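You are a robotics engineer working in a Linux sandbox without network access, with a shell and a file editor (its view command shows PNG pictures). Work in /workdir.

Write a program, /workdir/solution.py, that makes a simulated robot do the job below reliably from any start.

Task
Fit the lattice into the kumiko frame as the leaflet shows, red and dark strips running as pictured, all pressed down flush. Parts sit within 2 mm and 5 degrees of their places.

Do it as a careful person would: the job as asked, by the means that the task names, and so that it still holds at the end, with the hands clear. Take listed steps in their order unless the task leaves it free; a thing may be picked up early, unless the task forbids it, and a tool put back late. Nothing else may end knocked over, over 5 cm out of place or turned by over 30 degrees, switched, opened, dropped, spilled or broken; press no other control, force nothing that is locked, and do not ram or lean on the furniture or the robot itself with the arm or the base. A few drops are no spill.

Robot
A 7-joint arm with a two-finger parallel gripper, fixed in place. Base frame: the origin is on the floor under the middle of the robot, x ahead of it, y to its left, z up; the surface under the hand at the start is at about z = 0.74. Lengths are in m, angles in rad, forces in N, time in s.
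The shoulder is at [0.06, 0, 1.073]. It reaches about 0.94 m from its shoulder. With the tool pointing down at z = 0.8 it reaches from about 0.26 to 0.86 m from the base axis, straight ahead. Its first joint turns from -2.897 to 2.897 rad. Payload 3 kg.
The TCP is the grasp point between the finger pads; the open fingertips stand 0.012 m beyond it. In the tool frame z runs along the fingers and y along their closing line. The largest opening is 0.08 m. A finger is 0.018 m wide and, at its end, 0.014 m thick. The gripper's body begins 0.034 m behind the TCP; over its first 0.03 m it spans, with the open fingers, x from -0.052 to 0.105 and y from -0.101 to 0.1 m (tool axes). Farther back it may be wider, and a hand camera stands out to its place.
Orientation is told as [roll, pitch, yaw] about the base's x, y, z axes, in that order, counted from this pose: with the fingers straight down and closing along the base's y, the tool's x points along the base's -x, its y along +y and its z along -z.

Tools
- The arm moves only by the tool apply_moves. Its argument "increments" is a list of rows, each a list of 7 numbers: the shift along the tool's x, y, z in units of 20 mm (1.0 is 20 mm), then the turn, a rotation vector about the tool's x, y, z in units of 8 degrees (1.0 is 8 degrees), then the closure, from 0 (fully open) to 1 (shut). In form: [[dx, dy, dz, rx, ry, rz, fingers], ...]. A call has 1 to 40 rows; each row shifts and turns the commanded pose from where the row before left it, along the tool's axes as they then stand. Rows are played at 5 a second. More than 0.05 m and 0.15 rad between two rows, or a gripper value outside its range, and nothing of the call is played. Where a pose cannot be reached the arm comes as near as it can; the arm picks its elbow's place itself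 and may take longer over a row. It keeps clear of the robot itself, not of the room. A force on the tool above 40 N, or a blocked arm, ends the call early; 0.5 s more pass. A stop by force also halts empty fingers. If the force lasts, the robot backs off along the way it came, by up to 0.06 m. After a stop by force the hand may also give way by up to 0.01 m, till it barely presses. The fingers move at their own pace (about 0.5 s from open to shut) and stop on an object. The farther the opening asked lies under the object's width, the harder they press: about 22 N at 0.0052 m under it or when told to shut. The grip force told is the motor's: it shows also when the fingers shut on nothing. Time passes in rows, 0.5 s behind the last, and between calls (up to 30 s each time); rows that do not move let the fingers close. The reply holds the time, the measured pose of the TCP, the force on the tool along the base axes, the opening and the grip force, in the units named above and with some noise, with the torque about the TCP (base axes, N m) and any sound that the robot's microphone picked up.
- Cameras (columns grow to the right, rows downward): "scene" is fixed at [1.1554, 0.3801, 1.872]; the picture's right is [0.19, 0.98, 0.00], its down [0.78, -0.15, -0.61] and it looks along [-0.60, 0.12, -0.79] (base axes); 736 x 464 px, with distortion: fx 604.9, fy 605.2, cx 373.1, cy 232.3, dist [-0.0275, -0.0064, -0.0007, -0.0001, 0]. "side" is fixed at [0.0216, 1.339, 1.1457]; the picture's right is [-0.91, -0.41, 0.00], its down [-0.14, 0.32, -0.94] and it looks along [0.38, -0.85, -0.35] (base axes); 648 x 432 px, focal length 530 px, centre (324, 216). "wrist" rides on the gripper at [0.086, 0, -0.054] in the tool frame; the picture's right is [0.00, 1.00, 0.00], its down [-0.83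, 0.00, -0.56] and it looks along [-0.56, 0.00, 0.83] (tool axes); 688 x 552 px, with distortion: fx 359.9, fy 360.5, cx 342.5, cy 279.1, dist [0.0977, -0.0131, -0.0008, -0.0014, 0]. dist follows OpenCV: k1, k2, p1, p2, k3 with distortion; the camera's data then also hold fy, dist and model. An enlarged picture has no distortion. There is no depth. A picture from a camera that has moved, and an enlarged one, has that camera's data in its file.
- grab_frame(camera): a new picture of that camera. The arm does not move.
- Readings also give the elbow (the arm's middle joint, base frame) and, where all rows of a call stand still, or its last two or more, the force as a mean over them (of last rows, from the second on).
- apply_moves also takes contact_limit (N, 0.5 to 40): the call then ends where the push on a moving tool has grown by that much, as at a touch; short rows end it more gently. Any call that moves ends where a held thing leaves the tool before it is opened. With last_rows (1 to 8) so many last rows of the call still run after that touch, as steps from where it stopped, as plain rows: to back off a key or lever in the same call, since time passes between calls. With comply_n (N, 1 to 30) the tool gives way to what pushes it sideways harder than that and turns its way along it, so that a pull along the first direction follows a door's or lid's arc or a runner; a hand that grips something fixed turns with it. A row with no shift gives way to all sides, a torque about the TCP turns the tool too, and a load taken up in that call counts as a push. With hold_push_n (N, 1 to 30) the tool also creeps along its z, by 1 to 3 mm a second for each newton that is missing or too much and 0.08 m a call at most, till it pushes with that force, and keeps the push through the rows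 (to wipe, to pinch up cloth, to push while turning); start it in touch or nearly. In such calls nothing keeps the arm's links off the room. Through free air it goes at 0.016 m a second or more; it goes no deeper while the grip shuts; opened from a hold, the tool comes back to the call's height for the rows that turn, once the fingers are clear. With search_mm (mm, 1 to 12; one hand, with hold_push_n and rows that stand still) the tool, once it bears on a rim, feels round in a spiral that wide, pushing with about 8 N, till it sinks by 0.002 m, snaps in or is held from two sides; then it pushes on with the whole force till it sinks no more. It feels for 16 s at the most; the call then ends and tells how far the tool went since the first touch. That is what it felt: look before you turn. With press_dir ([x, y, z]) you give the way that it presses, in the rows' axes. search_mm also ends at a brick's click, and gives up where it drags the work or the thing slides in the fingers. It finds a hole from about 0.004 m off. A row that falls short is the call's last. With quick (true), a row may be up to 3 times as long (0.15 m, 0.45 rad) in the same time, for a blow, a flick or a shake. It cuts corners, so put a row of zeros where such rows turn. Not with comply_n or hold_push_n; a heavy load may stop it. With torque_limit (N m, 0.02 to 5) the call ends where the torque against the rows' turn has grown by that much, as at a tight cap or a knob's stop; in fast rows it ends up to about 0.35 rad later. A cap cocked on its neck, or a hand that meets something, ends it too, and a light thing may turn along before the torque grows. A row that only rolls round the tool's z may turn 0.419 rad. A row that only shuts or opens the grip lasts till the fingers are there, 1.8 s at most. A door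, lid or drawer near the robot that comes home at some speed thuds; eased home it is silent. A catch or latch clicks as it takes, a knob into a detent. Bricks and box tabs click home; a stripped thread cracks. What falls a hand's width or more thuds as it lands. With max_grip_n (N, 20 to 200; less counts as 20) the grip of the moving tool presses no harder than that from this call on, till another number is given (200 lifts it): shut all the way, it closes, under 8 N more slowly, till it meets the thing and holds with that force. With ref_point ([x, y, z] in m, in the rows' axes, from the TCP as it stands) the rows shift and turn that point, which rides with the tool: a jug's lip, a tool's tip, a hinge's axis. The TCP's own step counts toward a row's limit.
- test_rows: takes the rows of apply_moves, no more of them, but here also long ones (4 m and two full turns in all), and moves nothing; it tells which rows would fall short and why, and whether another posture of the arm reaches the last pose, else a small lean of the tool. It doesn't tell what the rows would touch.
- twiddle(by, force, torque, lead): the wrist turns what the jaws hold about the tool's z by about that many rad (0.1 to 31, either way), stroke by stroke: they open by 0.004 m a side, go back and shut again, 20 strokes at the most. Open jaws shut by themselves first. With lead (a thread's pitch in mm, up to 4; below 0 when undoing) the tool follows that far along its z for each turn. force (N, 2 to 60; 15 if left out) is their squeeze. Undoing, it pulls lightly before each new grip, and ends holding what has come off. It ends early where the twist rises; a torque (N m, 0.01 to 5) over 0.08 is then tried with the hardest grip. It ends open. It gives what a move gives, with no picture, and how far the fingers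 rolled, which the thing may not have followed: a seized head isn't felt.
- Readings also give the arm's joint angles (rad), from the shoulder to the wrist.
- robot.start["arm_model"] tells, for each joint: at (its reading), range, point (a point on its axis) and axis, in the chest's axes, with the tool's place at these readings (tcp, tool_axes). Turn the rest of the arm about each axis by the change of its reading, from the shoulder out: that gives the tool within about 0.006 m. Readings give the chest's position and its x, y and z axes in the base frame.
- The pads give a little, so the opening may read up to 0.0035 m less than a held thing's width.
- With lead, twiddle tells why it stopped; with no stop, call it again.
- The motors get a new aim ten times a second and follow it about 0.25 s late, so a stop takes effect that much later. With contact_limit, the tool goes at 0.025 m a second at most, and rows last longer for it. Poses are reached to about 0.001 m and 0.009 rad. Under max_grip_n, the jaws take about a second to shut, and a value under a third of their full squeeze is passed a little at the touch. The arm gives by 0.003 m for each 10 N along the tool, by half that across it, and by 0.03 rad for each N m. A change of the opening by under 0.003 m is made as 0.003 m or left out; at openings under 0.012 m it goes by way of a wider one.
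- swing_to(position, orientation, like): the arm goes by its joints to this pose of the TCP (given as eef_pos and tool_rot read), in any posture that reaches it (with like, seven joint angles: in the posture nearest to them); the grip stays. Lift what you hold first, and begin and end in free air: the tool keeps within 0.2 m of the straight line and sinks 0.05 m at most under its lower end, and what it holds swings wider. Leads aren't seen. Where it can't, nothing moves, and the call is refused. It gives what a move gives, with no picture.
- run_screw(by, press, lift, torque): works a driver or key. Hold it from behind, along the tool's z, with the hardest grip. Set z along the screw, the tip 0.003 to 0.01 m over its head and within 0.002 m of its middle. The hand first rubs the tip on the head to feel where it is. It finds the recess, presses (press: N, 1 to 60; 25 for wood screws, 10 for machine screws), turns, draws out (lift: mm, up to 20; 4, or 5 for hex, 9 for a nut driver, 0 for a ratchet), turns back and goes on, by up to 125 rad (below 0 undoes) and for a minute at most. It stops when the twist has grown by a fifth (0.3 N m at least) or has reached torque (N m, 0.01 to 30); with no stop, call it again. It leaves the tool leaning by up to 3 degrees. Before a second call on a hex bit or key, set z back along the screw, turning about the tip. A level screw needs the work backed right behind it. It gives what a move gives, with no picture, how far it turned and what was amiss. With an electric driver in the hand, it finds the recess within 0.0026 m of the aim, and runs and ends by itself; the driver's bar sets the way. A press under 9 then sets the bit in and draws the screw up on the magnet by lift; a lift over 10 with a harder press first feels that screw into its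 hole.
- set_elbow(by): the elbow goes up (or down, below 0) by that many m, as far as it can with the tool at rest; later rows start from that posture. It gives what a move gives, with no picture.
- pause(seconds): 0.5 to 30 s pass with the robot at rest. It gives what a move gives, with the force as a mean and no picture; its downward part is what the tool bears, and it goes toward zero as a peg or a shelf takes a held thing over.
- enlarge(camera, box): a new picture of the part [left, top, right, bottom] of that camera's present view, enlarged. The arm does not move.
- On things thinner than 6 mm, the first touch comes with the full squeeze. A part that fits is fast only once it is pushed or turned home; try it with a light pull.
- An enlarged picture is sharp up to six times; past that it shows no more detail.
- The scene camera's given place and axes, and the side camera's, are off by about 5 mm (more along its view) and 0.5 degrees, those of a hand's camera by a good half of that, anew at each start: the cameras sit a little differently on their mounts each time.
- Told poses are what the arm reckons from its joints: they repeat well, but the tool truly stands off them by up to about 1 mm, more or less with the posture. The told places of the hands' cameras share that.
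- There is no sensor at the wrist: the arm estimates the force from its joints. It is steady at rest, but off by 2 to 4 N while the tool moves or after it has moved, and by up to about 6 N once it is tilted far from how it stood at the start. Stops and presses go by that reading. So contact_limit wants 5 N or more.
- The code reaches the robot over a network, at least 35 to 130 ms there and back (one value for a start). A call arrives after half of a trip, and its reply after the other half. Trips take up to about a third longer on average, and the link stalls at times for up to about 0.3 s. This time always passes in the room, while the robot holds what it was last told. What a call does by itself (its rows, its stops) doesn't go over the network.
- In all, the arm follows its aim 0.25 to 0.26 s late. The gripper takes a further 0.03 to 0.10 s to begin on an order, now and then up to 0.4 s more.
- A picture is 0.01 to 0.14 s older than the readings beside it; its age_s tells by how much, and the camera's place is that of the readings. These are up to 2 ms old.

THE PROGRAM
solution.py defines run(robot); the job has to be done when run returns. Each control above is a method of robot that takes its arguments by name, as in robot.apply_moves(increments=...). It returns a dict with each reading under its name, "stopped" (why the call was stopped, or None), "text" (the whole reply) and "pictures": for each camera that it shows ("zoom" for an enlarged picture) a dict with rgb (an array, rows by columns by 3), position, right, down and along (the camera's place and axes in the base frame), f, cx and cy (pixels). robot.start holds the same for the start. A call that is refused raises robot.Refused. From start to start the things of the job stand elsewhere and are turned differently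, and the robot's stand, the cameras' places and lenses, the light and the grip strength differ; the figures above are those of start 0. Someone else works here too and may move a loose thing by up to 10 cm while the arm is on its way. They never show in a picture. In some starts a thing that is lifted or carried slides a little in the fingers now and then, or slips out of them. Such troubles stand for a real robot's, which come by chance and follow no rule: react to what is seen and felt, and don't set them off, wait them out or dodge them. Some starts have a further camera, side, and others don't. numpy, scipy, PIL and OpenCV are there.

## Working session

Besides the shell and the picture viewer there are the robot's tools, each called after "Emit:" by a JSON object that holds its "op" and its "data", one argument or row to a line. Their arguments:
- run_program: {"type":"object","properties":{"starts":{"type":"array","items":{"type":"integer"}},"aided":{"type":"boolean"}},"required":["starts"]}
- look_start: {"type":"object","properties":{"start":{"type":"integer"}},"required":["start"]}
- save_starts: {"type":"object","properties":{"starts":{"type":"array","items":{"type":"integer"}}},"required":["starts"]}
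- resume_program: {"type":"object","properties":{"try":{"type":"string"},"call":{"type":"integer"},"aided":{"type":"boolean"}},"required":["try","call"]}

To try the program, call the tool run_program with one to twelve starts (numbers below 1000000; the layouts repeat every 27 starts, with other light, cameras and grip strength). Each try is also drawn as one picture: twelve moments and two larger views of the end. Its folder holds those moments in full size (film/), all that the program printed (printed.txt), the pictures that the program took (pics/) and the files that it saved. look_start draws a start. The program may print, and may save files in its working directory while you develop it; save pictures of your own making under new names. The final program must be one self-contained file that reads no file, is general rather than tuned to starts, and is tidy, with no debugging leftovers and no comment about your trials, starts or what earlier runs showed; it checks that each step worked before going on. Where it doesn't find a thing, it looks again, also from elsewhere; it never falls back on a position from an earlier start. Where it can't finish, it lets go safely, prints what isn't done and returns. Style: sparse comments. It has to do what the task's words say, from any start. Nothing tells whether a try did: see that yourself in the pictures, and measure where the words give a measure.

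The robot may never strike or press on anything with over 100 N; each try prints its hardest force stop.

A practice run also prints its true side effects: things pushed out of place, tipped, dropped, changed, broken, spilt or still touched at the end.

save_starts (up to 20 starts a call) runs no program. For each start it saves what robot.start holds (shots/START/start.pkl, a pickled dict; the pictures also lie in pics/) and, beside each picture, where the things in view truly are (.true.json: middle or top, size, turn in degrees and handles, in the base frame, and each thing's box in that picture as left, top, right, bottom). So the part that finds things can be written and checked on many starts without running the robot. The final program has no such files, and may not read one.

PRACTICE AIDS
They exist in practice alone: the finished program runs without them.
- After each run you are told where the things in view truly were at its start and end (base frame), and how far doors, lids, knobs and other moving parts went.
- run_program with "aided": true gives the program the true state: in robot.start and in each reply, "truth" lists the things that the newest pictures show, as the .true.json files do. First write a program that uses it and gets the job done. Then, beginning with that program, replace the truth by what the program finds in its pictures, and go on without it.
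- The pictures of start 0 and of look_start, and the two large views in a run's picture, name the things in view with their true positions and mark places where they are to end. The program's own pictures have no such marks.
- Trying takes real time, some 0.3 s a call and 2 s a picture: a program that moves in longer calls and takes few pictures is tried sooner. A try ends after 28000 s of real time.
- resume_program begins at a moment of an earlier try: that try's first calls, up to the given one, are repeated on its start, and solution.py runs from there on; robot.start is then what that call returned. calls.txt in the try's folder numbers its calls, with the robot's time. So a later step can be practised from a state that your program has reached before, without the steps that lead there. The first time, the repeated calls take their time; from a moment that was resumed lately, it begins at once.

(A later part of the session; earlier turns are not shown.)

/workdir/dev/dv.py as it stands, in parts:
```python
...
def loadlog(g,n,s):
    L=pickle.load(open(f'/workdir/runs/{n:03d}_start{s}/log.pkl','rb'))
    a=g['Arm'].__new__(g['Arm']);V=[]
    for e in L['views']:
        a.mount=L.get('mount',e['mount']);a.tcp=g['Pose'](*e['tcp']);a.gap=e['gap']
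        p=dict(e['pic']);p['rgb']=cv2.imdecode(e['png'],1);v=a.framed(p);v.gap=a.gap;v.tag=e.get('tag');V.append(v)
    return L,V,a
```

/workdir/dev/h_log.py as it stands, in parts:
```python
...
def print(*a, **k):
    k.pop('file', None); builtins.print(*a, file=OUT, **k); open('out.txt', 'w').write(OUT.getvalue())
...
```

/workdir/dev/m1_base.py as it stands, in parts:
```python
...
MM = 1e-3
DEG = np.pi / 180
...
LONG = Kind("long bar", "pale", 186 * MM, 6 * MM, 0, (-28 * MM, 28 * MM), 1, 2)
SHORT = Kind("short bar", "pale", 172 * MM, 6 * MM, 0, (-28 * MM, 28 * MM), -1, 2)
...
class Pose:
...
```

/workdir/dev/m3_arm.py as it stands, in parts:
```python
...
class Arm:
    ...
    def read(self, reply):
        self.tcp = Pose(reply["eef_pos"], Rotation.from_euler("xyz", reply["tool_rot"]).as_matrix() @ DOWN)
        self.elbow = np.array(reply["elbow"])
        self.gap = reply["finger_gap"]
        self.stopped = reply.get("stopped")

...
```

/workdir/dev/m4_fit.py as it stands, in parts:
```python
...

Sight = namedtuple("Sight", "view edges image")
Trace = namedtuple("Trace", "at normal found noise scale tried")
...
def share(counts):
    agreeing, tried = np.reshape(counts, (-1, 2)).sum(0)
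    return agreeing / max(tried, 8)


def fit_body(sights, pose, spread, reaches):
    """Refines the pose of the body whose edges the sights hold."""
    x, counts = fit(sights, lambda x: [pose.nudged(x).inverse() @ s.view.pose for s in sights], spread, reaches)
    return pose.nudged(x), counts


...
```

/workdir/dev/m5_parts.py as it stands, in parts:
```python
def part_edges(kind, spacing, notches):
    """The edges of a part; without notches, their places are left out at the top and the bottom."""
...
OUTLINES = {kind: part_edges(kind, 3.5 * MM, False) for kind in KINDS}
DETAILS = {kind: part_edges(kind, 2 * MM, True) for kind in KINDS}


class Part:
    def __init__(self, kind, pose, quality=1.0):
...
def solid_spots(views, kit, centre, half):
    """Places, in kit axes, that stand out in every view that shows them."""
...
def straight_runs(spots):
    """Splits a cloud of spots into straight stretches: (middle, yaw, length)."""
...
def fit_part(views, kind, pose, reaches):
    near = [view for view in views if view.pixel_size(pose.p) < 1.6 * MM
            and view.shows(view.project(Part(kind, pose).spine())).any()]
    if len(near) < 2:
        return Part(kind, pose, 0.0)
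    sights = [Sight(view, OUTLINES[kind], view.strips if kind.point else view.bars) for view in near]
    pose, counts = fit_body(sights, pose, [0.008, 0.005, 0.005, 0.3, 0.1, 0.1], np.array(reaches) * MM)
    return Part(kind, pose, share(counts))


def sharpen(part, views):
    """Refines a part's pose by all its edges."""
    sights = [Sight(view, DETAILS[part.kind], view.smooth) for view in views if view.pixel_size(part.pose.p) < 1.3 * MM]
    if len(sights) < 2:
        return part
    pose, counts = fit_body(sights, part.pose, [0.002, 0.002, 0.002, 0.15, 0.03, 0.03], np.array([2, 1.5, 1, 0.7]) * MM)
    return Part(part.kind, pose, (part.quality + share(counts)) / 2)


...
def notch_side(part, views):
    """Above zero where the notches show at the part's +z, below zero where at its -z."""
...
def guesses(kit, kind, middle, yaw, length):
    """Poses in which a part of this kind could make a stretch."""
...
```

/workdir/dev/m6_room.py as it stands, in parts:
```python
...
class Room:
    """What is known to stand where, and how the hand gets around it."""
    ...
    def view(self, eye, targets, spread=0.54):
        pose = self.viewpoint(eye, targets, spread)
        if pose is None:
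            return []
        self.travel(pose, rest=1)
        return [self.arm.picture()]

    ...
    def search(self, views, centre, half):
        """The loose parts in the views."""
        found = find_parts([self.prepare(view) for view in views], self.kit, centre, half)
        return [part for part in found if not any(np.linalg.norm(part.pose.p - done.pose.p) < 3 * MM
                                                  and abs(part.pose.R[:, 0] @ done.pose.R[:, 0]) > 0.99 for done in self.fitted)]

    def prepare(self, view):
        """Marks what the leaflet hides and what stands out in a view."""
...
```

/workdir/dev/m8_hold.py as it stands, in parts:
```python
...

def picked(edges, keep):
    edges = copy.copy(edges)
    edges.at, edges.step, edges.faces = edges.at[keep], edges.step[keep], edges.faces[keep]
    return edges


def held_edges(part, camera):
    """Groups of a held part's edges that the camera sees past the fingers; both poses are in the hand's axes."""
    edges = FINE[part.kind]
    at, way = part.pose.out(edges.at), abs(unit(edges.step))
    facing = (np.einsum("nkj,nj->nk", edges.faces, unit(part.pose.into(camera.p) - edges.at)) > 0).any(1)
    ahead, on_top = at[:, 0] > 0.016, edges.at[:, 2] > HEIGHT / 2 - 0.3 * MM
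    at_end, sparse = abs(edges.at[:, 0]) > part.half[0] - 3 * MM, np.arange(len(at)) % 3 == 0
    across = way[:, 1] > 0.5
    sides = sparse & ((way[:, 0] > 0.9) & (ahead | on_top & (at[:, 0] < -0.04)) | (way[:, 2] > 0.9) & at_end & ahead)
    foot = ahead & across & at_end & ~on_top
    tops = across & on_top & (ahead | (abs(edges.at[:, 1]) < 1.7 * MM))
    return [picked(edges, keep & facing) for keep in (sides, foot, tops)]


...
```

```bash
cd /workdir/dev; cat m9_job.py; cat h_log.py h_run.py dv.py rep.sh build.sh
```

```text
def places():
    """The lattice in kit axes, in the order of the leaflet."""
    z, cell = -HEIGHT / 2, (OPENING_HALF + BAR_AT + LONG.thick / 2) / 2
    found = [Part(LONG, level((0, at, z), 0)) for at in (-BAR_AT, BAR_AT)]
    found += [Part(SHORT, level((at, 0, z), 90 * DEG)) for at in (-BAR_AT, BAR_AT)]
    for kind, slant in ((RED, 45 * DEG), (DARK, -45 * DEG)):
        for u, v in ((0, 0), (1, 1), (-1, 1), (-1, -1), (1, -1)):
            found.append(Part(kind, level((u * cell, v * cell, z), slant * (1 if u == v else -1))))
    return found


HALF_TURN = level((0, 0, 0), np.pi)
OVERHANG = 2.5 * MM
BRINK = Edges([(-0.1 * X, 0.1 * X, Y, Z)], 3 * MM)


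def winding(pose):
    return abs(heading(pose) - bearing(pose.p) - WIND_MIDDLE)


class Handler:
    """Finds loose parts and gets them into the fingers."""

    def __init__(self, room):
        self.room, self.arm = room, room.arm
        self.held = self.width = None
        self.setbacks = []

    def inspect(self, part):
        """Looks at a part from close by and notes what lies around it; returns the part as it is now."""
        room = self.room
        for _ in range(3):
            centre, views = part.pose.p, room.circle(part)
            found = [p for p in room.search(views, room.kit.into(centre), (0.13, 0.13))
                     if all(sum(view.shows(view.project(p.spine(2))) for view in views) > 1)]
            room.loose = found + [p for p in room.loose if p is not part and not any(p.overlaps(new) for new in found)]
            same = [p for p in found if p.kind.colour == part.kind.colour and np.linalg.norm(p.pose.p - centre) < 0.05]
            if not same:
                raise Trouble(f"the {part.kind.name} is not where it was")
            part = min(same, key=lambda p: np.linalg.norm(p.pose.p - centre))
            print('  inspect', part.kind.name, np.round(room.kit.into(part.pose.p) * 1e3), 'tilt %.0f q %.2f' % (part.tilt / DEG, part.quality), len(LOG))
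            if np.linalg.norm(part.pose.p - centre) < 0.015 and part.quality > 0.55:
                break
        return part

    def approach(self, part, pose):
        """Comes near to pose and makes sure that the part is still there."""
        self.room.travel(pose, rest=1)
        view = self.arm.picture()
        _, counts = fit_body([Sight(view, OUTLINES[part.kind], view.smooth)], part.pose,
                             [0.001, 0.001, 0.0005, 0.03, 0.01, 0.01], np.array([1.5, 1, 0.8]) * MM)
        if counts[0, 1] > 8 and share(counts) < 0.4:
            raise Trouble(f"the {part.kind.name} has moved")

    def take(self, part, grip):
        arm = self.arm
        arm.opening = grip.gap
        self.approach(part, backed(grip.pose, 0.025))
        arm.settle(backed(grip.pose, 0.018), LOOSE)
        if stands(part):
            arm.go(grip.pose, stride=0.005, contact_limit=8)
        else:
            arm.go(grip.pose.shifted(-Z * MM), stride=0.003, contact_limit=12)
        if np.linalg.norm(arm.tcp.p - grip.pose.p) > 2.7 * MM:
            raise Trouble("the fingers met something")
        arm.grip(0)
        arm.grip(0)
        self.held = Part(part.kind, grip.held.shifted(arm.tcp.into(grip.pose.p) * (1, 0, 1)))
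        self.room.loose.remove(part)
        self.width = arm.gap
        if abs(arm.gap + 0.7 * MM - 2 * part.half[grip.across]) > (3.5 if grip.across == ENDS else 1.5) * MM:
            self.release()
            raise Trouble(f"the {part.kind.name} is not in the fingers")
        self.lift(0.025)

    def lift(self, height):
        done = self.arm.go(self.arm.aim.shifted(Z * height), stride=0.008)
        self.check_hold()
        if not done:
            raise Trouble(f"stopped while lifting: {self.arm.stopped}")

    def check_hold(self):
        if self.arm.gap < min(self.width - 3 * MM, 2 * MM) or self.arm.gap < self.width - 0.01:
            kind, self.held = self.held.kind, None
            raise Trouble(f"the {kind.name} slipped out")

    def release(self):
        arm = self.arm
        arm.grip(arm.gap + 6 * MM)
        self.held = None
        arm.go(backed(arm.aim, 0.025), stride=0.008)

    def free_spot(self):
        """A place on the mat where the held part can be put and then be gripped squarely."""
        room, held = self.room, self.held
        now = self.arm.tcp @ held.pose
        obstacles, fingers = room.obstacles(), Boxes(finger_blocks(self.arm.gap + 8 * MM))
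        label = Boxes([block((*LABEL[0], MAT_Z), (*LABEL[1], 0), room.kit)])
        upright = stands(Part(held.kind, now))
        rise, roll = HEIGHT / 2 if upright else held.half[1], Pose(R=turn(X * lying(now)))
        grid = itertools.product(np.arange(-0.36, 0.37, 0.03), np.arange(-0.12, 0.13, 0.03), np.arange(6) * 30 * DEG, (0, np.pi))
        spots = sorted((room.kit @ level((u, v, MAT_Z + rise), a + b) for u, v, a, b in grid), key=lambda s: distance(s @ roll, now))
        for margin in (0.03, 0.015, 0.006):
            zone = Boxes([(Pose(Z * 0.005), (held.half[0] + margin / 2, 0.012 + margin, 0.003))])
            for spot in spots:
                goal = spot @ roll @ held.pose.inverse()
                corners = room.kit.into(spot.out(BOX_GRID[::6] * (held.half + 0.012)))
                if (floor_level(corners) != MAT_Z).any() or spare_reach(goal) < 8 * MM:
                    continue
                if min(zone.gaps(spot, obstacles).min(), zone.gaps(spot, label).min() + margin) < 0:
                    continue
                grips = square_pinches(Part(held.kind, spot), obstacles) if upright else flat_pinches(Part(held.kind, spot @ roll), obstacles)
                if clear(goal.shifted(Z * 2 * MM), fingers, obstacles, 0.5 * MM) and any(
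                        spare_reach(grip.pose) > 0.015 and HAND.gaps(grip.pose, obstacles).min() > 0.01 for grip in grips):
                    return spot @ roll
        raise Trouble("no free spot on the mat")

    def set_down(self):
        """Puts the held part on a free spot; one that stands upside down is then pushed over."""
        arm, room, held = self.arm, self.room, self.held
        part = Part(held.kind, self.free_spot())
        goal = part.pose @ held.pose.inverse()
        room.travel(goal.shifted(Z * 0.02), held.box)
        arm.settle(goal.shifted(Z * 0.012), LOOSE)
        self.check_hold()
        for force in (7, 12):
            arm.go(goal.shifted(-Z * 0.005), stride=0.002, contact_limit=force)
            if arm.tcp.p[2] < goal.p[2] + 1.5 * MM:
                break
        self.release()
        if part.tilt > 135 * DEG:
            over = hand(part.pose.p + Z * (TIP + 3.5 * MM), part.pose.yaw)
            over = min((over, over @ HALF_TURN), key=winding)
            arm.opening = 0.03
            room.travel(over, stride=0.01)
            arm.go(over.shifted(over.R[:, 1] * 0.022), stride=0.003, contact_limit=10)
            arm.go(arm.aim.shifted(Z * 0.025))
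            part.pose = part.pose.shifted(over.R[:, 1] * 0.012) @ Pose(R=turn(X * 90 * DEG))
        room.loose.append(part)
        return part

    def free_ledge(self):
        """A pose for the held flat part on the mat's edge, with its lower edge sticking out past its balance."""
        room, held = self.room, self.held
        now = self.arm.tcp @ held.pose
        up, ledges = np.sign(now.R[2, 1]) * Z, []
        for out, along, *_ in frame_sides():
            reach = along[:2] @ MAT_HALF - held.half[0] - 0.01
            for at in np.linspace(-reach, reach, int(reach / 0.015) + 1):
                p = out * (abs(out[:2]) @ MAT_HALF + OVERHANG) + at * along + (0, MAT_SHIFT, MAT_Z + held.half[1])
                ledges.append(room.kit @ Pose(p, np.stack([np.cross(up, -out), up, -out], 1)))
        obstacles, fingers = room.obstacles(), Boxes(finger_blocks(HEIGHT + 10 * MM))
        others = Boxes([part.box for part in room.loose] + room.fixtures()[2:])
        for margin in (0.04, 0.012):
            body = Boxes([(Pose(), held.half + (0.008, 0.005, margin))])
            for ledge in sorted(ledges, key=lambda ledge: distance(ledge, now)):
                goal = ledge @ held.pose.inverse()
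                if spare_reach(goal) > margin and body.gaps(ledge, others).min() > 0 \
                        and clear(goal.shifted(Z * 4 * MM), fingers, obstacles, 3 * MM):
                    return ledge
        raise Trouble("no free place at the mat's edge")

    def stand_up(self):
        """Lets the held flat part tip over the mat's edge between the fingers and takes it again, upright."""
        arm, held, ledge = self.arm, self.held, self.free_ledge()
        self.room.travel((ledge @ held.pose.inverse() ).shifted(Z * 0.025 - 0.02 * ledge.R[:, 2]), held.box, rest=1)
        view = arm.picture()
        view.hide([(arm.tcp @ held.pose, held.half)], 2 * MM)
        out = -ledge.R[:, 2]
        brink = Pose(ledge.p - OVERHANG * out - Z * held.half[1], np.stack([np.cross(out, Z), out, Z], 1))
        found, counts = fit_body([Sight(view, BRINK, view.smooth)], brink, [1e-4, 0.003, 1e-4, 1e-3, 1e-3, 0.005],
                                 np.array([2, 1.5, 1]) * MM)
        if share(counts) > 0.5:
            ledge = found @ brink.inverse() @ ledge
        goal = ledge @ held.pose.inverse()
        arm.settle(goal.shifted(Z * 4 * MM), LOOSE / 2)
        self.check_hold()
        arm.go(goal.shifted(-Z * 0.3 * MM), stride=0.002, rest=1)
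        e = goal.into(arm.tcp.p)
        arm.grip(HEIGHT + 3.5 * MM)
        arm.grip(0)
        arm.grip(0)
        print('  stand_up brink', np.round(brink.into(found.p) * 1e3, 2), counts, 'at', np.round(e * 1e3, 2), 'gap', arm.gap, len(LOG))
        if abs(arm.gap + 0.7 * MM - held.kind.thick) > 1.5 * MM:
            self.release()
            raise Trouble(f"the {held.kind.name} did not stand up")
        upright = level(ledge.p + Z * (TABLE_Z - MAT_Z - held.half[1] + HEIGHT / 2), ledge.yaw)
        self.held, self.width = Part(held.kind, goal.inverse() @ upright), arm.gap
        self.lift(0.03)

    def restage(self, part, skip=0):
        """Moves a part to a free spot by whatever grip it offers; None if it offers none."""
        grips = list(itertools.islice(any_pinches(part, self.room.obstacles(but=part)), skip + 1))
        if not grips:
            return None
        print('  stage', part.kind.name, np.round(grips[-1].pose.dbg, 3))
        self.take(part, grips[-1])
        return self.set_down()

    def shove(self, part):
        arm = self.arm
        for start, shift, end in shoves(self.room, part):
            print('  shove', part.kind.name, np.round(shift @ self.room.kit.R * 1e3))
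            arm.opening = 0
            self.approach(part, start.shifted(Z * 0.025))
            if not arm.go(start, stride=0.005, contact_limit=8):
                raise Trouble("the fingers met something")
            arm.go(start.shifted(shift), stride=0.004, contact_limit=10)
            back = arm.aim.shifted(-unit(shift) * 4 * MM)
            arm.go(back, back.shifted(Z * 0.025), stride=0.005)
            part.pose = end
            return part
        return None

    def make_room(self, part):
        """Takes away a neighbour that may be in the fingers' way."""
        near = {other: Boxes([other.box]).distances(part.spine()).min() for other in self.room.loose if other is not part}
        for other in sorted(near, key=near.get):
            if near[other] < 0.05 and any(any_pinches(other, self.room.obstacles(but=other))):
                return self.restage(self.inspect(other)) and part
        return None

    def setbacks_at(self, part):
        return sum(np.linalg.norm(part.pose.p - p) < 0.02 for p in self.setbacks)

    def fetch(self, kind):
        """Gets a part of this kind into the fingers, upright and gripped squarely."""
        room, part = self.room, None
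        for _ in range(10):
            if part is None or part.kind is not kind or part not in room.loose:
                part = min((p for p in room.loose if p.kind is kind), default=None, key=lambda p: (
                    self.setbacks_at(p), not square_pinches(p, room.obstacles(but=p)), p.quality < 0.55, p.tilt))
            if part is None:
                raise Trouble(f"no {kind.name} is in sight")
            setbacks = self.setbacks_at(part)
            self.setbacks.append(part.pose.p)
            part = self.inspect(part)
            if part.kind is not kind:
                continue
            obstacles = room.obstacles(but=part)
            grips = square_pinches(part, obstacles) + flat_pinches(part, obstacles)
            if grips and setbacks < 2:
                self.take(part, min(grips, key=lambda grip: winding(grip.pose)))
                self.setbacks.pop()
                if stands(part):
                    return
                self.stand_up()
                part = self.set_down()
            else:
                ways = [lambda: self.restage(part, 2 * setbacks), lambda: self.shove(part), lambda: self.make_room(part)]
                part = next(filter(None, (way() for way in (ways[1:] + ways[:1] if setbacks > 1 else ways))), None)
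                if part is None:
                    raise Trouble(f"no way to grip the {kind.name}")
                self.setbacks.pop()
        raise Trouble(f"the {kind.name} does not come to stand")


class Job:
    def __init__(self, robot):
        self.arm = Arm(robot)
        self.room = Room(self.arm)
        self.handler = Handler(self.room)
        self.todo = places()
        self.rounds = 0

    def survey(self):
        room = self.room
        views = [] if self.rounds else room.locate()
        self.arm.opening = FULL_GAP
        views += room.sweep((-1) ** self.rounds)
        if self.rounds:
            views += self.look_at_frame() + room.view(room.kit.out([0.06, 0.02, 0.16]), room.kit.p, 0.2)
        self.rounds += 1
        room.leaflet = find_leaflet(views, room.leaflet)
        room.loose = room.search(views, np.zeros(3), (0.56, 0.32))
        print('survey', [sum(p.kind is k for p in room.loose) for k in KINDS], 'leaflet', np.round(room.kit.into(room.leaflet.p) * 1e3), len(LOG))

    def look_at_frame(self):
        kit = self.room.kit
        return self.room.view(kit.out([0, -0.02, 0.16]), kit.out(BOX_GRID[::6] * (OPENING_HALF, OPENING_HALF, 0)))

    def rest_on_rim(self, seat, force):
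        """Rests the held part just beside its seat, which levels it, and measures it and the frame there."""
        arm, room, held = self.arm, self.room, self.handler.held
        aside = 4.5 * MM if held.kind.point else 8 * MM
        goal = room.kit @ seat @ Pose([0, aside, HEIGHT]) @ held.pose.inverse()
        room.travel(goal.shifted(Z * 0.012), held.box)
        arm.settle(goal.shifted(Z * 0.008), LOOSE)
        touched = not arm.go(goal.shifted(-Z * 0.01), stride=0.002, contact_limit=force)
        arm.play([arm.aim] * 2)
        self.handler.check_hold()
        if not touched:
            raise Trouble("the part did not touch the frame")
        views = [arm.picture(), arm.picture(arm.tcp.out(held.pose.p + X * held.half[0])[None], 0.018)]
        body = arm.tcp @ held.pose
        for view in views:
            view.hide([(body, held.half + (0.006, 0.001, 0.003))], 1.5 * MM)
        kit, quality = fit_frame(views, room.kit, [room.kit.into(part.pose.p) for part in room.fitted[:4]])
        local = kit.inverse() @ body
        body = kit @ level((*local.p[:2], HEIGHT / 2), local.yaw)
        seen = fit_held(views, Part(held.kind, arm.tcp.inverse() @ body))
        print('  rest %d q %.2f %.2f' % (len(LOG) - 2, quality, seen.quality), np.round((seen.pose.p - held.pose.p) * 1e3, 1), np.round(turn_of(held.pose.R.T @ seen.pose.R) / DEG, 1), arm.gap)
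        if quality < 0.5 or seen.quality < 0.25:
            return None
        self.handler.held = seen
        return kit

    def insert(self, place):
        """Lowers the held part into its place, as far as the fingers let it, and lets go."""
        arm, handler = self.arm, self.handler
        seat = min((place.pose, place.pose @ HALF_TURN), key=lambda s: winding(self.room.kit @ s @ handler.held.pose.inverse()))
        for attempt, aside in enumerate((0, 0.3 * MM, -0.3 * MM)):
            kit = self.rest_on_rim(seat, 15 if attempt else 9)
            arm.go(arm.aim.shifted(Z * 4 * MM), stride=0.002)
            if kit is None:
                continue
            goal = kit @ seat @ Pose(Y * aside) @ handler.held.pose.inverse()
            arm.settle(goal.shifted(Z * (HEIGHT + 2 * MM)))
            handler.check_hold()
            for force in (10, 20):
                arm.go(goal.shifted(-Z * force * 0.4 * MM), stride=0.0015, contact_limit=force)
                proud = arm.tcp.p[2] - goal.p[2]
                if place.kind is DARK or not 2.5 * MM < proud < 10 * MM:
                    break
            handler.check_hold()
            swing = pivoted(arm.picture(), handler.held) if place.kind.point else 0
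            print('  insert', place.kind.name, np.round(goal.into(arm.tcp.p) * 1e3, 2), 'force', force, 'swing', round(swing / DEG), CALLS, len(LOG) - 1)
            if proud < (10 if place.kind is DARK else 3) * MM and abs(swing) < 4.5 * DEG:
                return handler.release()
            handler.lift(HEIGHT + 0.012 - proud)
        raise Trouble(f"the {place.kind.name} does not go in")

    def press(self, place):
        """Presses a part flush with the shut fingers."""
        arm, room = self.arm, self.room
        arm.opening = 0
        for x in (0,) if place.kind.point else (-0.056, 0.056):
            top = room.kit.out(place.pose.out(X * x) * (1, 1, 0))
            pose = hand(top + Z * TIP, heading(arm.aim))
            arm.go(pose.shifted(Z * 0.02), rest=2)
            for force in (15, 25, 32):
                arm.go(pose.shifted(-Z * (force * 0.3 + 3) * MM), stride=0.002, contact_limit=force)
                proud = arm.tcp.p[2] - pose.p[2]
                print('   press', force, round(proud * 1e3, 2), arm.reply.get('sounds'))
                if proud < 0.8 * MM:
                    break
            arm.go(pose.shifted(Z * 0.02))
            if abs(proud) > 1.5 * MM:
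                raise Trouble(f"the {place.kind.name} does not sit flush")

    def is_filled(self, place, views):
        return any(shows_fitted(view, Part(place.kind, self.room.kit @ place.pose)) for view in views)

    def put_away(self):
        """Empties the hand and raises it."""
        arm, handler = self.arm, self.handler
        if handler.held and arm.gap > 2 * MM:
            handler.width = arm.gap
            handler.lift(0.02)
            handler.set_down()
        handler.held = None
        arm.go(backed(arm.aim, 0.02))

    def fill(self, place):
        inserted, troubled = False, False
        for _ in range(7):
            try:
                if troubled:
                    self.put_away()
                    inserted = inserted and self.is_filled(place, self.look_at_frame())
                if not inserted:
                    if troubled:
                        self.survey()
                    self.handler.fetch(place.kind)
                    inserted = True
                    self.insert(place)
                self.press(place)
                if not self.is_filled(place, self.look_at_frame()):
                    raise Trouble(f"the {place.kind.name} is not seen in its place")
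                self.room.fitted.append(Part(place.kind, self.room.kit @ place.pose))
                return
            except (Trouble, self.arm.robot.Refused) as trouble:
                print(f"Trying again: {trouble}.", CALLS, len(LOG))
                troubled = True
        raise Trouble(f"a {place.kind.name} could not be fitted")

    def build(self):
        self.survey()
        while self.todo:
            self.fill(self.todo[0])
            self.todo.pop(0)


def run(robot):
    job = Job(robot)
    try:
        job.build()
        print("The lattice is fitted and pressed flush.")
    except (Trouble, robot.Refused) as trouble:
        print(f"Not done ({trouble}); still to fit: {', '.join(place.kind.name for place in job.todo)}.")
        job.put_away()
import pickle, time, traceback
np.set_printoptions(suppress=True, linewidth=200, precision=3)
LOG = []
_framed = Arm.framed
def framed(self, picture):
    view = _framed(self, picture)
    view.n = len(LOG)
    LOG.append(dict(pic={k: v for k, v in picture.items() if k != 'rgb'}, png=cv2.imencode('.png', picture['rgb'])[1], tcp=(self.tcp.p, self.tcp.R), gap=self.gap, mount=self.mount.copy()))
    return view
Arm.framed = framed
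def save_log(**more):
    pickle.dump(dict(views=LOG, **more), open('log.pkl', 'wb'))
def pr(p): return (p.p, p.R)

CALLS = [0]
_read = Arm.read
def read(self, reply):
    CALLS[0] += 1; self.reply = reply
    _read(self, reply)
    if reply.get('stopped') and 'as much as was asked' not in reply['stopped']:
        print('   STOP', reply['stopped'][:60], [f.name for f in traceback.extract_stack()[-6:-2]])
Arm.read = read
import builtins, io
OUT = io.StringIO()
def print(*a, **k):
    k.pop('file', None); builtins.print(*a, file=OUT, **k); open('out.txt', 'w').write(OUT.getvalue())
TRACK = []
_read2 = Arm.read
def read2(self, reply):
    _read2(self, reply); TRACK.append((self.tcp.p, self.tcp.R, reply.get('elbow'), reply.get('joint angles'), np.array(reply['force']), len(LOG)))
Arm.read = read2
_run = run
_init = Job.__init__
def init(self, robot):
    global JOB
    _init(self, robot); JOB = self
Job.__init__ = init
def run(robot):
    try:
        _run(robot)
    except Exception:
        print(traceback.format_exc())
    print('END', CALLS, JOB.arm.reply.get('clock'))
    save_log(kit=pr(JOB.room.kit or Pose()), leaflet=pr(JOB.room.leaflet or Pose()), mount=JOB.arm.mount, track=TRACK)
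import sys,glob,json,pickle,os,re,time
import numpy as np,cv2
np.set_printoptions(suppress=True,linewidth=200,precision=3)
sys.path.insert(0,'/workdir/dev')
from mont import mont
def load(g):
    for f in sorted(glob.glob('/workdir/dev/m[0-9]_*.py')): exec(compile(open(f).read(),f,'exec'),g)
def start(s): return pickle.load(open(f'/workdir/shots/{s}/start.pkl','rb'))
def truth(s):
    T={}
    for f in glob.glob(f'/workdir/shots/{s%27}/pics/*.true.json'):
        for t in json.load(open(f))['things']: T[(t['name'],tuple(t['centre']))]=t
    return list(T.values())
def rundir(n): return glob.glob(f'/workdir/runs/{n:03d}_*')[0]
def pic(run,n,cam='*'):
    f=glob.glob(f'{rundir(run)}/pics/{n:03d}_{cam}.png')[0]
    p=json.load(open(f[:-3]+'json'));p['rgb']=cv2.imread(f)[:,:,::-1].copy();return p
def loadlog(g,n,s):
    L=pickle.load(open(f'/workdir/runs/{n:03d}_start{s}/log.pkl','rb'))
    a=g['Arm'].__new__(g['Arm']);V=[]
    for e in L['views']:
        a.mount=L.get('mount',e['mount']);a.tcp=g['Pose'](*e['tcp']);a.gap=e['gap']
        p=dict(e['pic']);p['rgb']=cv2.imdecode(e['png'],1);v=a.framed(p);v.gap=a.gap;v.tag=e.get('tag');V.append(v)
    return L,V,a
#!/bin/bash
# rep.sh RUN [lines]: unusual lines of each try
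for f in /workdir/runs/$1*/out.txt; do echo "== $(basename $(dirname $f)) inserts $(grep -c '^  insert' $f)"
grep -v "as much as was asked\|^   press 15 -\?0\.[0-7]\|^  inspect.*tilt [0-3] q 0.[6-9]\|^   shows\|^  rest.*q \(0.[7-9].\|1.00\) 0.[5-9]\|^  insert.* -\?[0-8]\.[0-9]* *\] force .0 swing -\?[012] " $f | cut -c1-130 | head -${2:-25}; done
#!/bin/bash
# build.sh [hook files...]: concatenates the modules (and dev-only hooks) into solution.py
cd /workdir/dev
python3 - "$@" <<'P'
import sys,glob
parts=[open(f).read().strip('\n') for f in sorted(glob.glob('m[0-9]_*.py'))+sys.argv[1:]]
open('../solution.py','w').write('\n\n\n'.join(parts)+'\n')
P
python3 -m py_compile ../solution.py && wc -l ../solution.py
```

```bash
cd /workdir; cat dev/t_plan.py dev/t_kit.py dev/t_parts.py dev/t_show.py; ls runs | tail -30
```

```text
from t_parts import *
def world(s):
    T=truth(s);st=start(s)
    room=Room(Arm.__new__(Arm));k=find_kit(View(st['pictures']['scene']),(.5,.1),.75)
    A=k.p[1]>.2
    c=min([(.403,.566),(.474,.495),(.544,.424)] if A else [(x,y) for x in (.665,.715) for y in (-.015,-.065,-.115)],key=lambda c:np.linalg.norm(k.p[:2]-c))
    room.kit=level((*c,.767),135*DEG if A else -90*DEG);room.leaflet=room.kit@Pose([0,.19,TABLE_Z])
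    for t in T:
        if 'leaflet' in t['name']: room.leaflet=level((*t['centre'][:2],.74),t['yaw']*DEG)@Pose([0,-.0945,0])
    for t in T:
        if t['name'] in NAME:
            kind=NAME[t['name']];p=level(t['centre'],t['yaw']*DEG);roll=90*DEG if t['tilt']>45 else 0
            ends=floor_level(room.kit.into(Part(kind,p).spine(2)));pitch=0
            if t['tilt'] not in (0,90):
                pitch=-np.sign(ends[1]-ends[0])*(t['tilt']*DEG if t['tilt']<45 else np.arcsin((t['foot_top_z'][1]-.74-.007)/kind.length))
            room.loose.append(Part(kind,p@Pose(R=turn(Y*pitch)@turn(X*roll))))
    return room
def desc(g): return '%s o%d p%d r%d t%d'%('EFD'[g.across],g.pose.dbg[2]*1e3,*np.round(np.array(g.pose.dbg[3:])/DEG))
if __name__=='__main__':
  for s in map(int,sys.argv[1:]) if sys.argv[1:] else range(27):
    room=world(s);t0=time.time();out=[]
    for kind in KINDS:
      todo=[p for p in room.loose if p.kind is kind]
      for p in sorted(todo,key=lambda p:not square_pinches(p,room.obstacles(but=p))):
        ob=room.obstacles(but=p)
        if not square_pinches(p,ob):
            g=next(any_pinches(p,ob),None);u,v,_=room.kit.into(p.pose.p)
            if g is None or g.pose.dbg[5] or abs(g.pose.dbg[3])>.35 or abs(g.pose.dbg[4])>.3:
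                sh=next(shoves(room,p),None)
                out.append(f"{kind.name[:4]} t{p.tilt/DEG:.0f} u{u:.2f} v{v:.2f} r{np.linalg.norm((p.pose.p-SHOULDER)[:2]):.2f}: "+(desc(g) if g else 'NONE')+(' shove %s'%np.round(sh[1]@room.kit.R*1e3)[:2] if sh else ''))
        room.loose.remove(p)
    if out: print(s,'%.0fs'%(time.time()-t0),' | '.join(out))
from dv import *
load(globals())
for s in range(27):
    t0=time.time();k,sc=find_kit(View(start(s)['pictures']['scene']),(.5,.1),.75)
    fr=[t for t in truth(s) if 'frame' in t['name']]
    print(s,k.p,round(k.yaw/DEG),round(sc,2),[(t['centre'],t['yaw']) for t in fr],round(time.time()-t0,1))
from dv import *
load(globals())
NAME={'long lattice bar':LONG,'short lattice bar':SHORT,'red padauk strip':RED,'dark walnut strip':DARK}
def draw(v,parts,im=None):
    im=v.rgb[:,:,::-1].copy() if im is None else im
    for p in parts:
        for u in v.project(p.pose.out(DETAILS[p.kind].at)): cv2.circle(im,tuple(np.round(u).astype(int)),0,(255,0,0),-1)
    return im
def compare(parts,s,verbose=True):
    T=[t for t in truth(s) if t['name'] in NAME];used=set();out=[]
    for t in T:
        d=[np.linalg.norm(p.pose.p-t['centre']) for p in parts];i=int(np.argmin(d));p=parts[i]
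        if d[i]>.02: print('  MISSED',t['name'],t['centre'],t['tilt']);continue
        used.add(i);dy=(p.pose.yaw/DEG-t['yaw']+90)%180-90;out.append(p.quality)
        if verbose or d[i]>.0025 or abs(dy)>2 or abs(p.tilt/DEG-t['tilt'])>5 or p.kind!=NAME[t['name']] or p.quality<.6:
            print('  ',t['name'],'OK' if p.kind==NAME[t['name']] else 'WRONG '+p.kind.name,(p.pose.p-t['centre'])*1e3,'dyaw %.1f tilt %.0f/%d q %.2f'%(dy,p.tilt/DEG,t['tilt'],p.quality))
    for i,p in enumerate(parts):
        if i not in used: print('  EXTRA',p.kind.name,p.pose.p,round(p.quality,2))
    print('   q',np.round(sorted(out),2))
if __name__=='__main__':
  for arg in sys.argv[1:]:
    n,s=map(int,arg.split(':'))
    L,V,a=loadlog(globals(),n,s);room=Room(a);room.kit=Pose(*L['kit']);room.leaflet=Pose(*L['leaflet'])
    t=time.time()
    for v in V: room.prepare(v)
    t1=time.time();parts=find_parts(V,room.kit,np.zeros(3),(.56,.32));print(s,len(parts),'%.1f %.1f'%(t1-t,time.time()-t1))
    compare(parts,s,len(sys.argv)==2)
    ims=[]
    for v in V[5:8]+V[9:12]:
        f=np.dstack([v.strips*255]*3).astype(np.uint8);f[v.hidden>0]=(90,0,0);f[(v.telling<.5)&(v.hidden==0)]=(0,70,0)
        ims+=[draw(v,parts),f]
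    mont(ims,4,470)
from dv import *
load(globals())
r,s=map(int,sys.argv[1].split(':'));L,V,a=loadlog(globals(),r,s)
ims=[V[int(i)].rgb[:,:,::-1] for i in sys.argv[2:]]
w=int(os.environ.get('W',400));n=int(os.environ.get('N',4))
ims=[cv2.resize(i,(w,w*552//688),interpolation=cv2.INTER_AREA) for i in ims]
for i,k in zip(ims,sys.argv[2:]): cv2.putText(i,k,(5,20),0,.6,(0,0,255),2)
while len(ims)%n: ims.append(ims[0]*0)
if os.path.exists('/tmp/a.png'): os.remove('/tmp/a.png')
cv2.imwrite('/tmp/a.png',np.vstack([np.hstack(ims[i:i+n]) for i in range(0,len(ims),n)]))
003_start12
004_start19
005_start19
006_start19
007_start19
008_start19
009_start10
009_start18
010_start29
010_start30
010_start36
010_start43
010_start48
010_start49
010_start51
010_start53
011_start19
012_start19
013_start19
014_start19
015_start19
016_start19
017_start12
017_start19
018_start12
018_start16
018_start19
018_start2
019_start2
020_start0
```

View /workdir/start0/pics/000_scene.png

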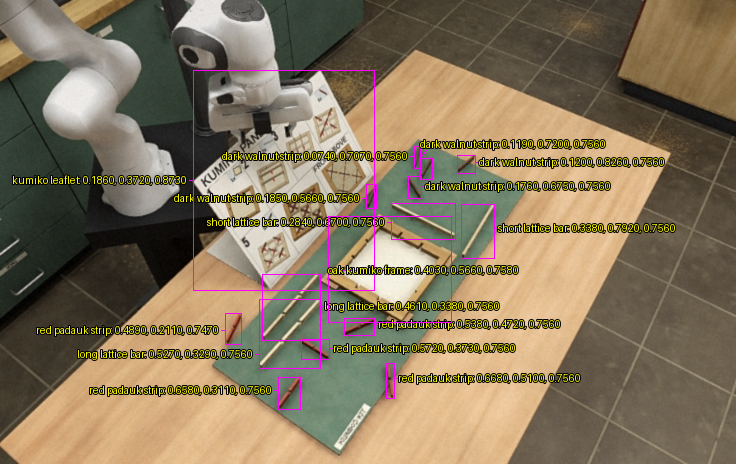

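```bash
cd /workdir; for f in runs/018_start{19,12,2}/out.txt; do echo $f; grep -n "inspect.*bar\|survey" $f | cut -c1-110 | head -24; done; ls runs/018_start16 runs/018_start16/pics | head -20
```

```text
runs/018_start19/out.txt
1:survey [2, 2, 5, 5] leaflet [  1. 188. -27.] 12
2:  inspect long bar [-255.   80.  -11.] tilt 0 q 0.91 15
12:  inspect long bar [-152.  137.  -10.] tilt 0 q 0.90 22
15:  inspect long bar [-240.   91.  -10.] tilt 0 q 0.91 26
25:  inspect short bar [188.   1. -10.] tilt 0 q 0.89 33
35:  inspect short bar [331.  74. -11.] tilt 1 q 0.82 40
37:  inspect long bar [278.  61. -11.] tilt 179 q 0.81 44
39:survey [0, 1, 4, 6] leaflet [  5. 190. -27.] 53
40:  inspect short bar [271.  61. -11.] tilt 0 q 0.83 56
57:survey [0, 0, 5, 5] leaflet [ -2. 188. -27.] 75
85:survey [0, 1, 4, 5] leaflet [  3. 188. -27.] 105
113:survey [0, 0, 3, 5] leaflet [ -2. 188. -27.] 135
141:survey [0, 1, 2, 5] leaflet [ -1. 189. -27.] 165
150:survey [0, 0, 2, 5] leaflet [ -1. 189. -27.] 180
159:survey [0, 1, 2, 5] leaflet [  2. 189. -27.] 195
168:survey [0, 0, 2, 5] leaflet [ -1. 189. -27.] 210
196:survey [0, 1, 1, 5] leaflet [  2. 189. -27.] 240
205:survey [0, 0, 1, 5] leaflet [ -3. 187. -27.] 255
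214:survey [1, 0, 1, 5] leaflet [ -0. 187. -27.] 270
223:survey [0, 0, 1, 5] leaflet [ -2. 189. -27.] 285
232:survey [0, 1, 1, 5] leaflet [  3. 189. -27.] 300
241:survey [0, 0, 1, 5] leaflet [ -2. 187. -27.] 315
runs/018_start12/out.txt
1:survey [2, 3, 5, 6] leaflet [ -4. 190. -26.] 12
2:  inspect long bar [-314.  167.   -9.] tilt 0 q 0.81 15
12:   STOP stopped in row 14: the arm was blocked; the commanded pose is now the measured one ['survey', 'view
14:survey [1, 3, 5, 4] leaflet [ -3. 193. -26.] 33
15:  inspect short bar [-262.   78.   -9.] tilt 180 q 0.80 36
17:survey [1, 3, 5, 5] leaflet [ -5. 195. -26.] 44
18:  inspect short bar [-262.   78.  -10.] tilt 180 q 0.75 47
20:survey [1, 3, 5, 5] leaflet [ -0. 202. -26.] 55
21:  inspect long bar [-256.   78.  -10.] tilt 0 q 0.79 58
23:  inspect short bar [-237.   78.   -9.] tilt 2 q 0.84 62
25:survey [1, 3, 5, 5] leaflet [ -0. 200. -26.] 70
26:  inspect long bar [-230.   78.  -10.] tilt 1 q 0.83 73
41:survey [2, 2, 5, 5] leaflet [ -0. 202. -26.] 88
42:  inspect short bar [254. 124. -12.] tilt 0 q 0.87 91
43:  inspect long bar [-239.   91.  -10.] tilt 2 q 0.80 94
runs/018_start2/out.txt
1:survey [2, 2, 5, 5] leaflet [ 16. 196. -27.] 12
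2:  inspect long bar [-255.  121.  -11.] tilt 1 q 0.88 15
11:survey [2, 2, 5, 5] leaflet [-17. 235. -27.] 26
12:  inspect short bar [-13. -28.  -7.] tilt 180 q 0.84 29
13:  inspect long bar [-238.  163.  -10.] tilt 0 q 0.84 32
28:survey [1, 3, 5, 4] leaflet [-18. 249. -27.] 47
29:  inspect long bar [210.  90. -10.] tilt 0 q 0.82 50
44:survey [1, 3, 5, 5] leaflet [-17. 251. -27.] 65
45:  inspect long bar [209.  90. -11.] tilt 3 q 0.82 68
60:survey [1, 3, 5, 4] leaflet [-18. 249. -27.] 83
61:  inspect short bar [204.  93. -11.] tilt 180 q 0.84 86
63:survey [1, 3, 5, 4] leaflet [-18. 249. -27.] 94
64:  inspect short bar [204.  93. -11.] tilt 180 q 0.85 97
66:survey [1, 3, 5, 5] leaflet [-17. 250. -27.] 105
67:  inspect long bar [209.  90. -11.] tilt 0 q 0.88 108
69:  inspect short bar [223.  82. -11.] tilt 180 q 0.85 112
70:  inspect short bar [323. 184. -17.] tilt 98 q 0.75 115
runs/018_start16:
calls.txt
film
film.png
out.txt
pics
printed.txt
solution.py

runs/018_start16/pics:
000_scene.json
000_scene.png
000_side.json
000_side.png
000_wrist.json
000_wrist.png
003_scene.json
003_scene.png
006_wrist.json
006_wrist.png
```

```bash
cd /workdir/dev; python3 - <<'P'
import re
def sub(f,a,b,n=1):
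    s=open(f).read(); assert s.count(a)>=1,(f,a); open(f,'w').write(s.replace(a,b) if n==0 else s.replace(a,b,n))
open('ed.py','w').write('''def sub(f,a,b):
    s=open('/workdir/dev/'+f).read(); assert s.count(a)==1,(f,s.count(a),a); open('/workdir/dev/'+f,'w').write(s.replace(a,b))
def between(f,a,b,new):
    s=open('/workdir/dev/'+f).read(); assert s.count(a)==1,(f,s.count(a),a); i=s.index(a); j=s.index(b,i+1) if b else len(s); open('/workdir/dev/'+f,'w').write(s[:i]+new+s[j:])
''')
from ed import *
between('m8_hold.py','def picked(','def held_edges','')
sub('m4_fit.py','Sight = namedtuple','''def picked(edges, keep):
    edges = copy.copy(edges)
    edges.at, edges.step, edges.faces = edges.at[keep], edges.step[keep], edges.faces[keep]
    return edges


Sight = namedtuple''')
sub('m5_parts.py','''DETAILS = {kind: part_edges(kind, 2 * MM, True) for kind in KINDS}
''','''DETAILS = {kind: part_edges(kind, 2 * MM, True) for kind in KINDS}
TIPS = {kind: picked(edges, abs(edges.at[:, 0]) > kind.length / 2 - kind.point - 0.3 * MM)
        for kind in KINDS for edges in [part_edges(kind, 1.5 * MM, False)]}
''')
between('m5_parts.py','    sights = [Sight(view, OUTLINES[kind], view.strips','def sharpen','''    sights = [Sight(view, edges[kind], view.strips if kind.point else view.bars) for edges in (OUTLINES, TIPS) for view in near]
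    pose, counts = fit_body(sights, pose, [0.008, 0.005, 0.005, 0.3, 0.1, 0.1], np.array(reaches) * MM)
    outline, tips = np.split(counts, 2)
    return Part(kind, pose, 0.7 * share(outline) + 0.3 * share(tips))


''')
P
cat > t_bars.py <<'P'
from t_parts import *
C={19:[15,22,26,33,40,44,56],12:[15,36,47,58,62,73,91,94],2:[15,29,32,50,68,86,97,108,112,115]}
_fp=fit_part
for s in C:
    L,V,a=loadlog(globals(),18,s);room=Room(a);room.kit=Pose(*L['kit']);room.leaflet=Pose(*L['leaflet'])
    out=open(f'/workdir/runs/018_start{s}/out.txt').read()
    for n in C[s]:
        m=re.search(r'inspect (\w+) bar \[(.*?)\] tilt (\d+) q \S+ %d\n'%n,out);c=np.array(m[2].split(),float)*1e-3
        vs=[room.prepare(v) for v in V[n-3:n]]
        st=[x for x in straight_runs(solid_spots(vs,room.kit,c,(.13,.13))) if np.linalg.norm(x[0]-c[:2])<.03]
        if not st: print(s,n,'none');continue
        r=[max((fit_part(vs,k,p,(7,5,3.5,2.5,1.5,1.2)) for p in guesses(room.kit,k,*st[0])),key=plausibility) for k in (LONG,SHORT)]
        print(s,n,m[1],m[3],'len %.0f'%(st[0][2]*1e3),'L %.2f S %.2f'%(r[0].quality,r[1].quality),'notch',[round(float(notch_side(p,vs)),1) for p in r],[round(p.tilt/DEG) for p in r])
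P
python3 t_bars.py
```

```text
19 15 long 0 len 190 L 0.87 S 0.72 notch [0.9, 0.3] [3, 3]
19 22 long 0 len 190 L 0.92 S 0.73 notch [2.1, 0.8] [2, 2]
19 26 long 0 len 192 L 0.85 S 0.70 notch [1.5, 0.6] [4, 4]
19 33 short 0 len 176 L 0.58 S 0.76 notch [-0.6, -1.6] [2, 2]
19 40 short 1 len 173 L 0.63 S 0.67 notch [-0.7, -1.3] [3, 2]
19 44 long 179 len 174 L 0.67 S 0.72 notch [-0.6, -1.1] [3, 1]
19 56 short 0 len 176 L 0.54 S 0.71 notch [-0.5, -1.1] [0, 2]
12 15 long 0 len 188 L 0.61 S 0.59 notch [1.7, 0.9] [4, 3]
12 36 short 180 len 192 L 0.64 S 0.64 notch [-0.8, -0.1] [175, 3]
12 47 short 180 len 192 L 0.65 S 0.56 notch [1.1, 0.7] [3, 2]
12 58 long 0 len 190 L 0.74 S 0.54 notch [0.8, 0.8] [4, 3]
12 62 short 2 len 192 L 0.65 S 0.66 notch [1.3, 0.0] [3, 3]
12 73 long 1 len 190 L 0.75 S 0.62 notch [0.4, 0.2] [2, 3]
12 91 short 0 len 176 L 0.58 S 0.74 notch [-0.3, -0.5] [6, 5]
12 94 long 2 len 190 L 0.76 S 0.65 notch [0.1, -0.0] [6, 6]
2 15 long 1 len 192 L 0.76 S 0.70 notch [0.6, 0.3] [4, 4]
2 29 short 180 len 150 L 0.61 S 0.65 notch [0.0, 0.0] [1, 1]
2 32 long 0 len 192 L 0.74 S 0.63 notch [0.5, 0.2] [1, 3]
2 50 long 0 len 190 L 0.70 S 0.57 notch [1.7, 0.8] [1, 2]
2 68 long 3 len 190 L 0.70 S 0.65 notch [1.1, 0.7] [3, 1]
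2 86 short 180 len 191 L 0.77 S 0.72 notch [1.1, 0.7] [2, 2]
2 97 short 180 len 191 L 0.76 S 0.69 notch [1.3, 0.7] [1, 2]
2 108 long 0 len 192 L 0.83 S 0.70 notch [1.4, 0.6] [2, 2]
2 112 short 180 len 207 L 0.66 S 0.67 notch [1.4, 0.6] [1, 1]
2 115 short 98 len 174 L 0.51 S 0.70 notch [8.1, 17.8] [89, 83]
```

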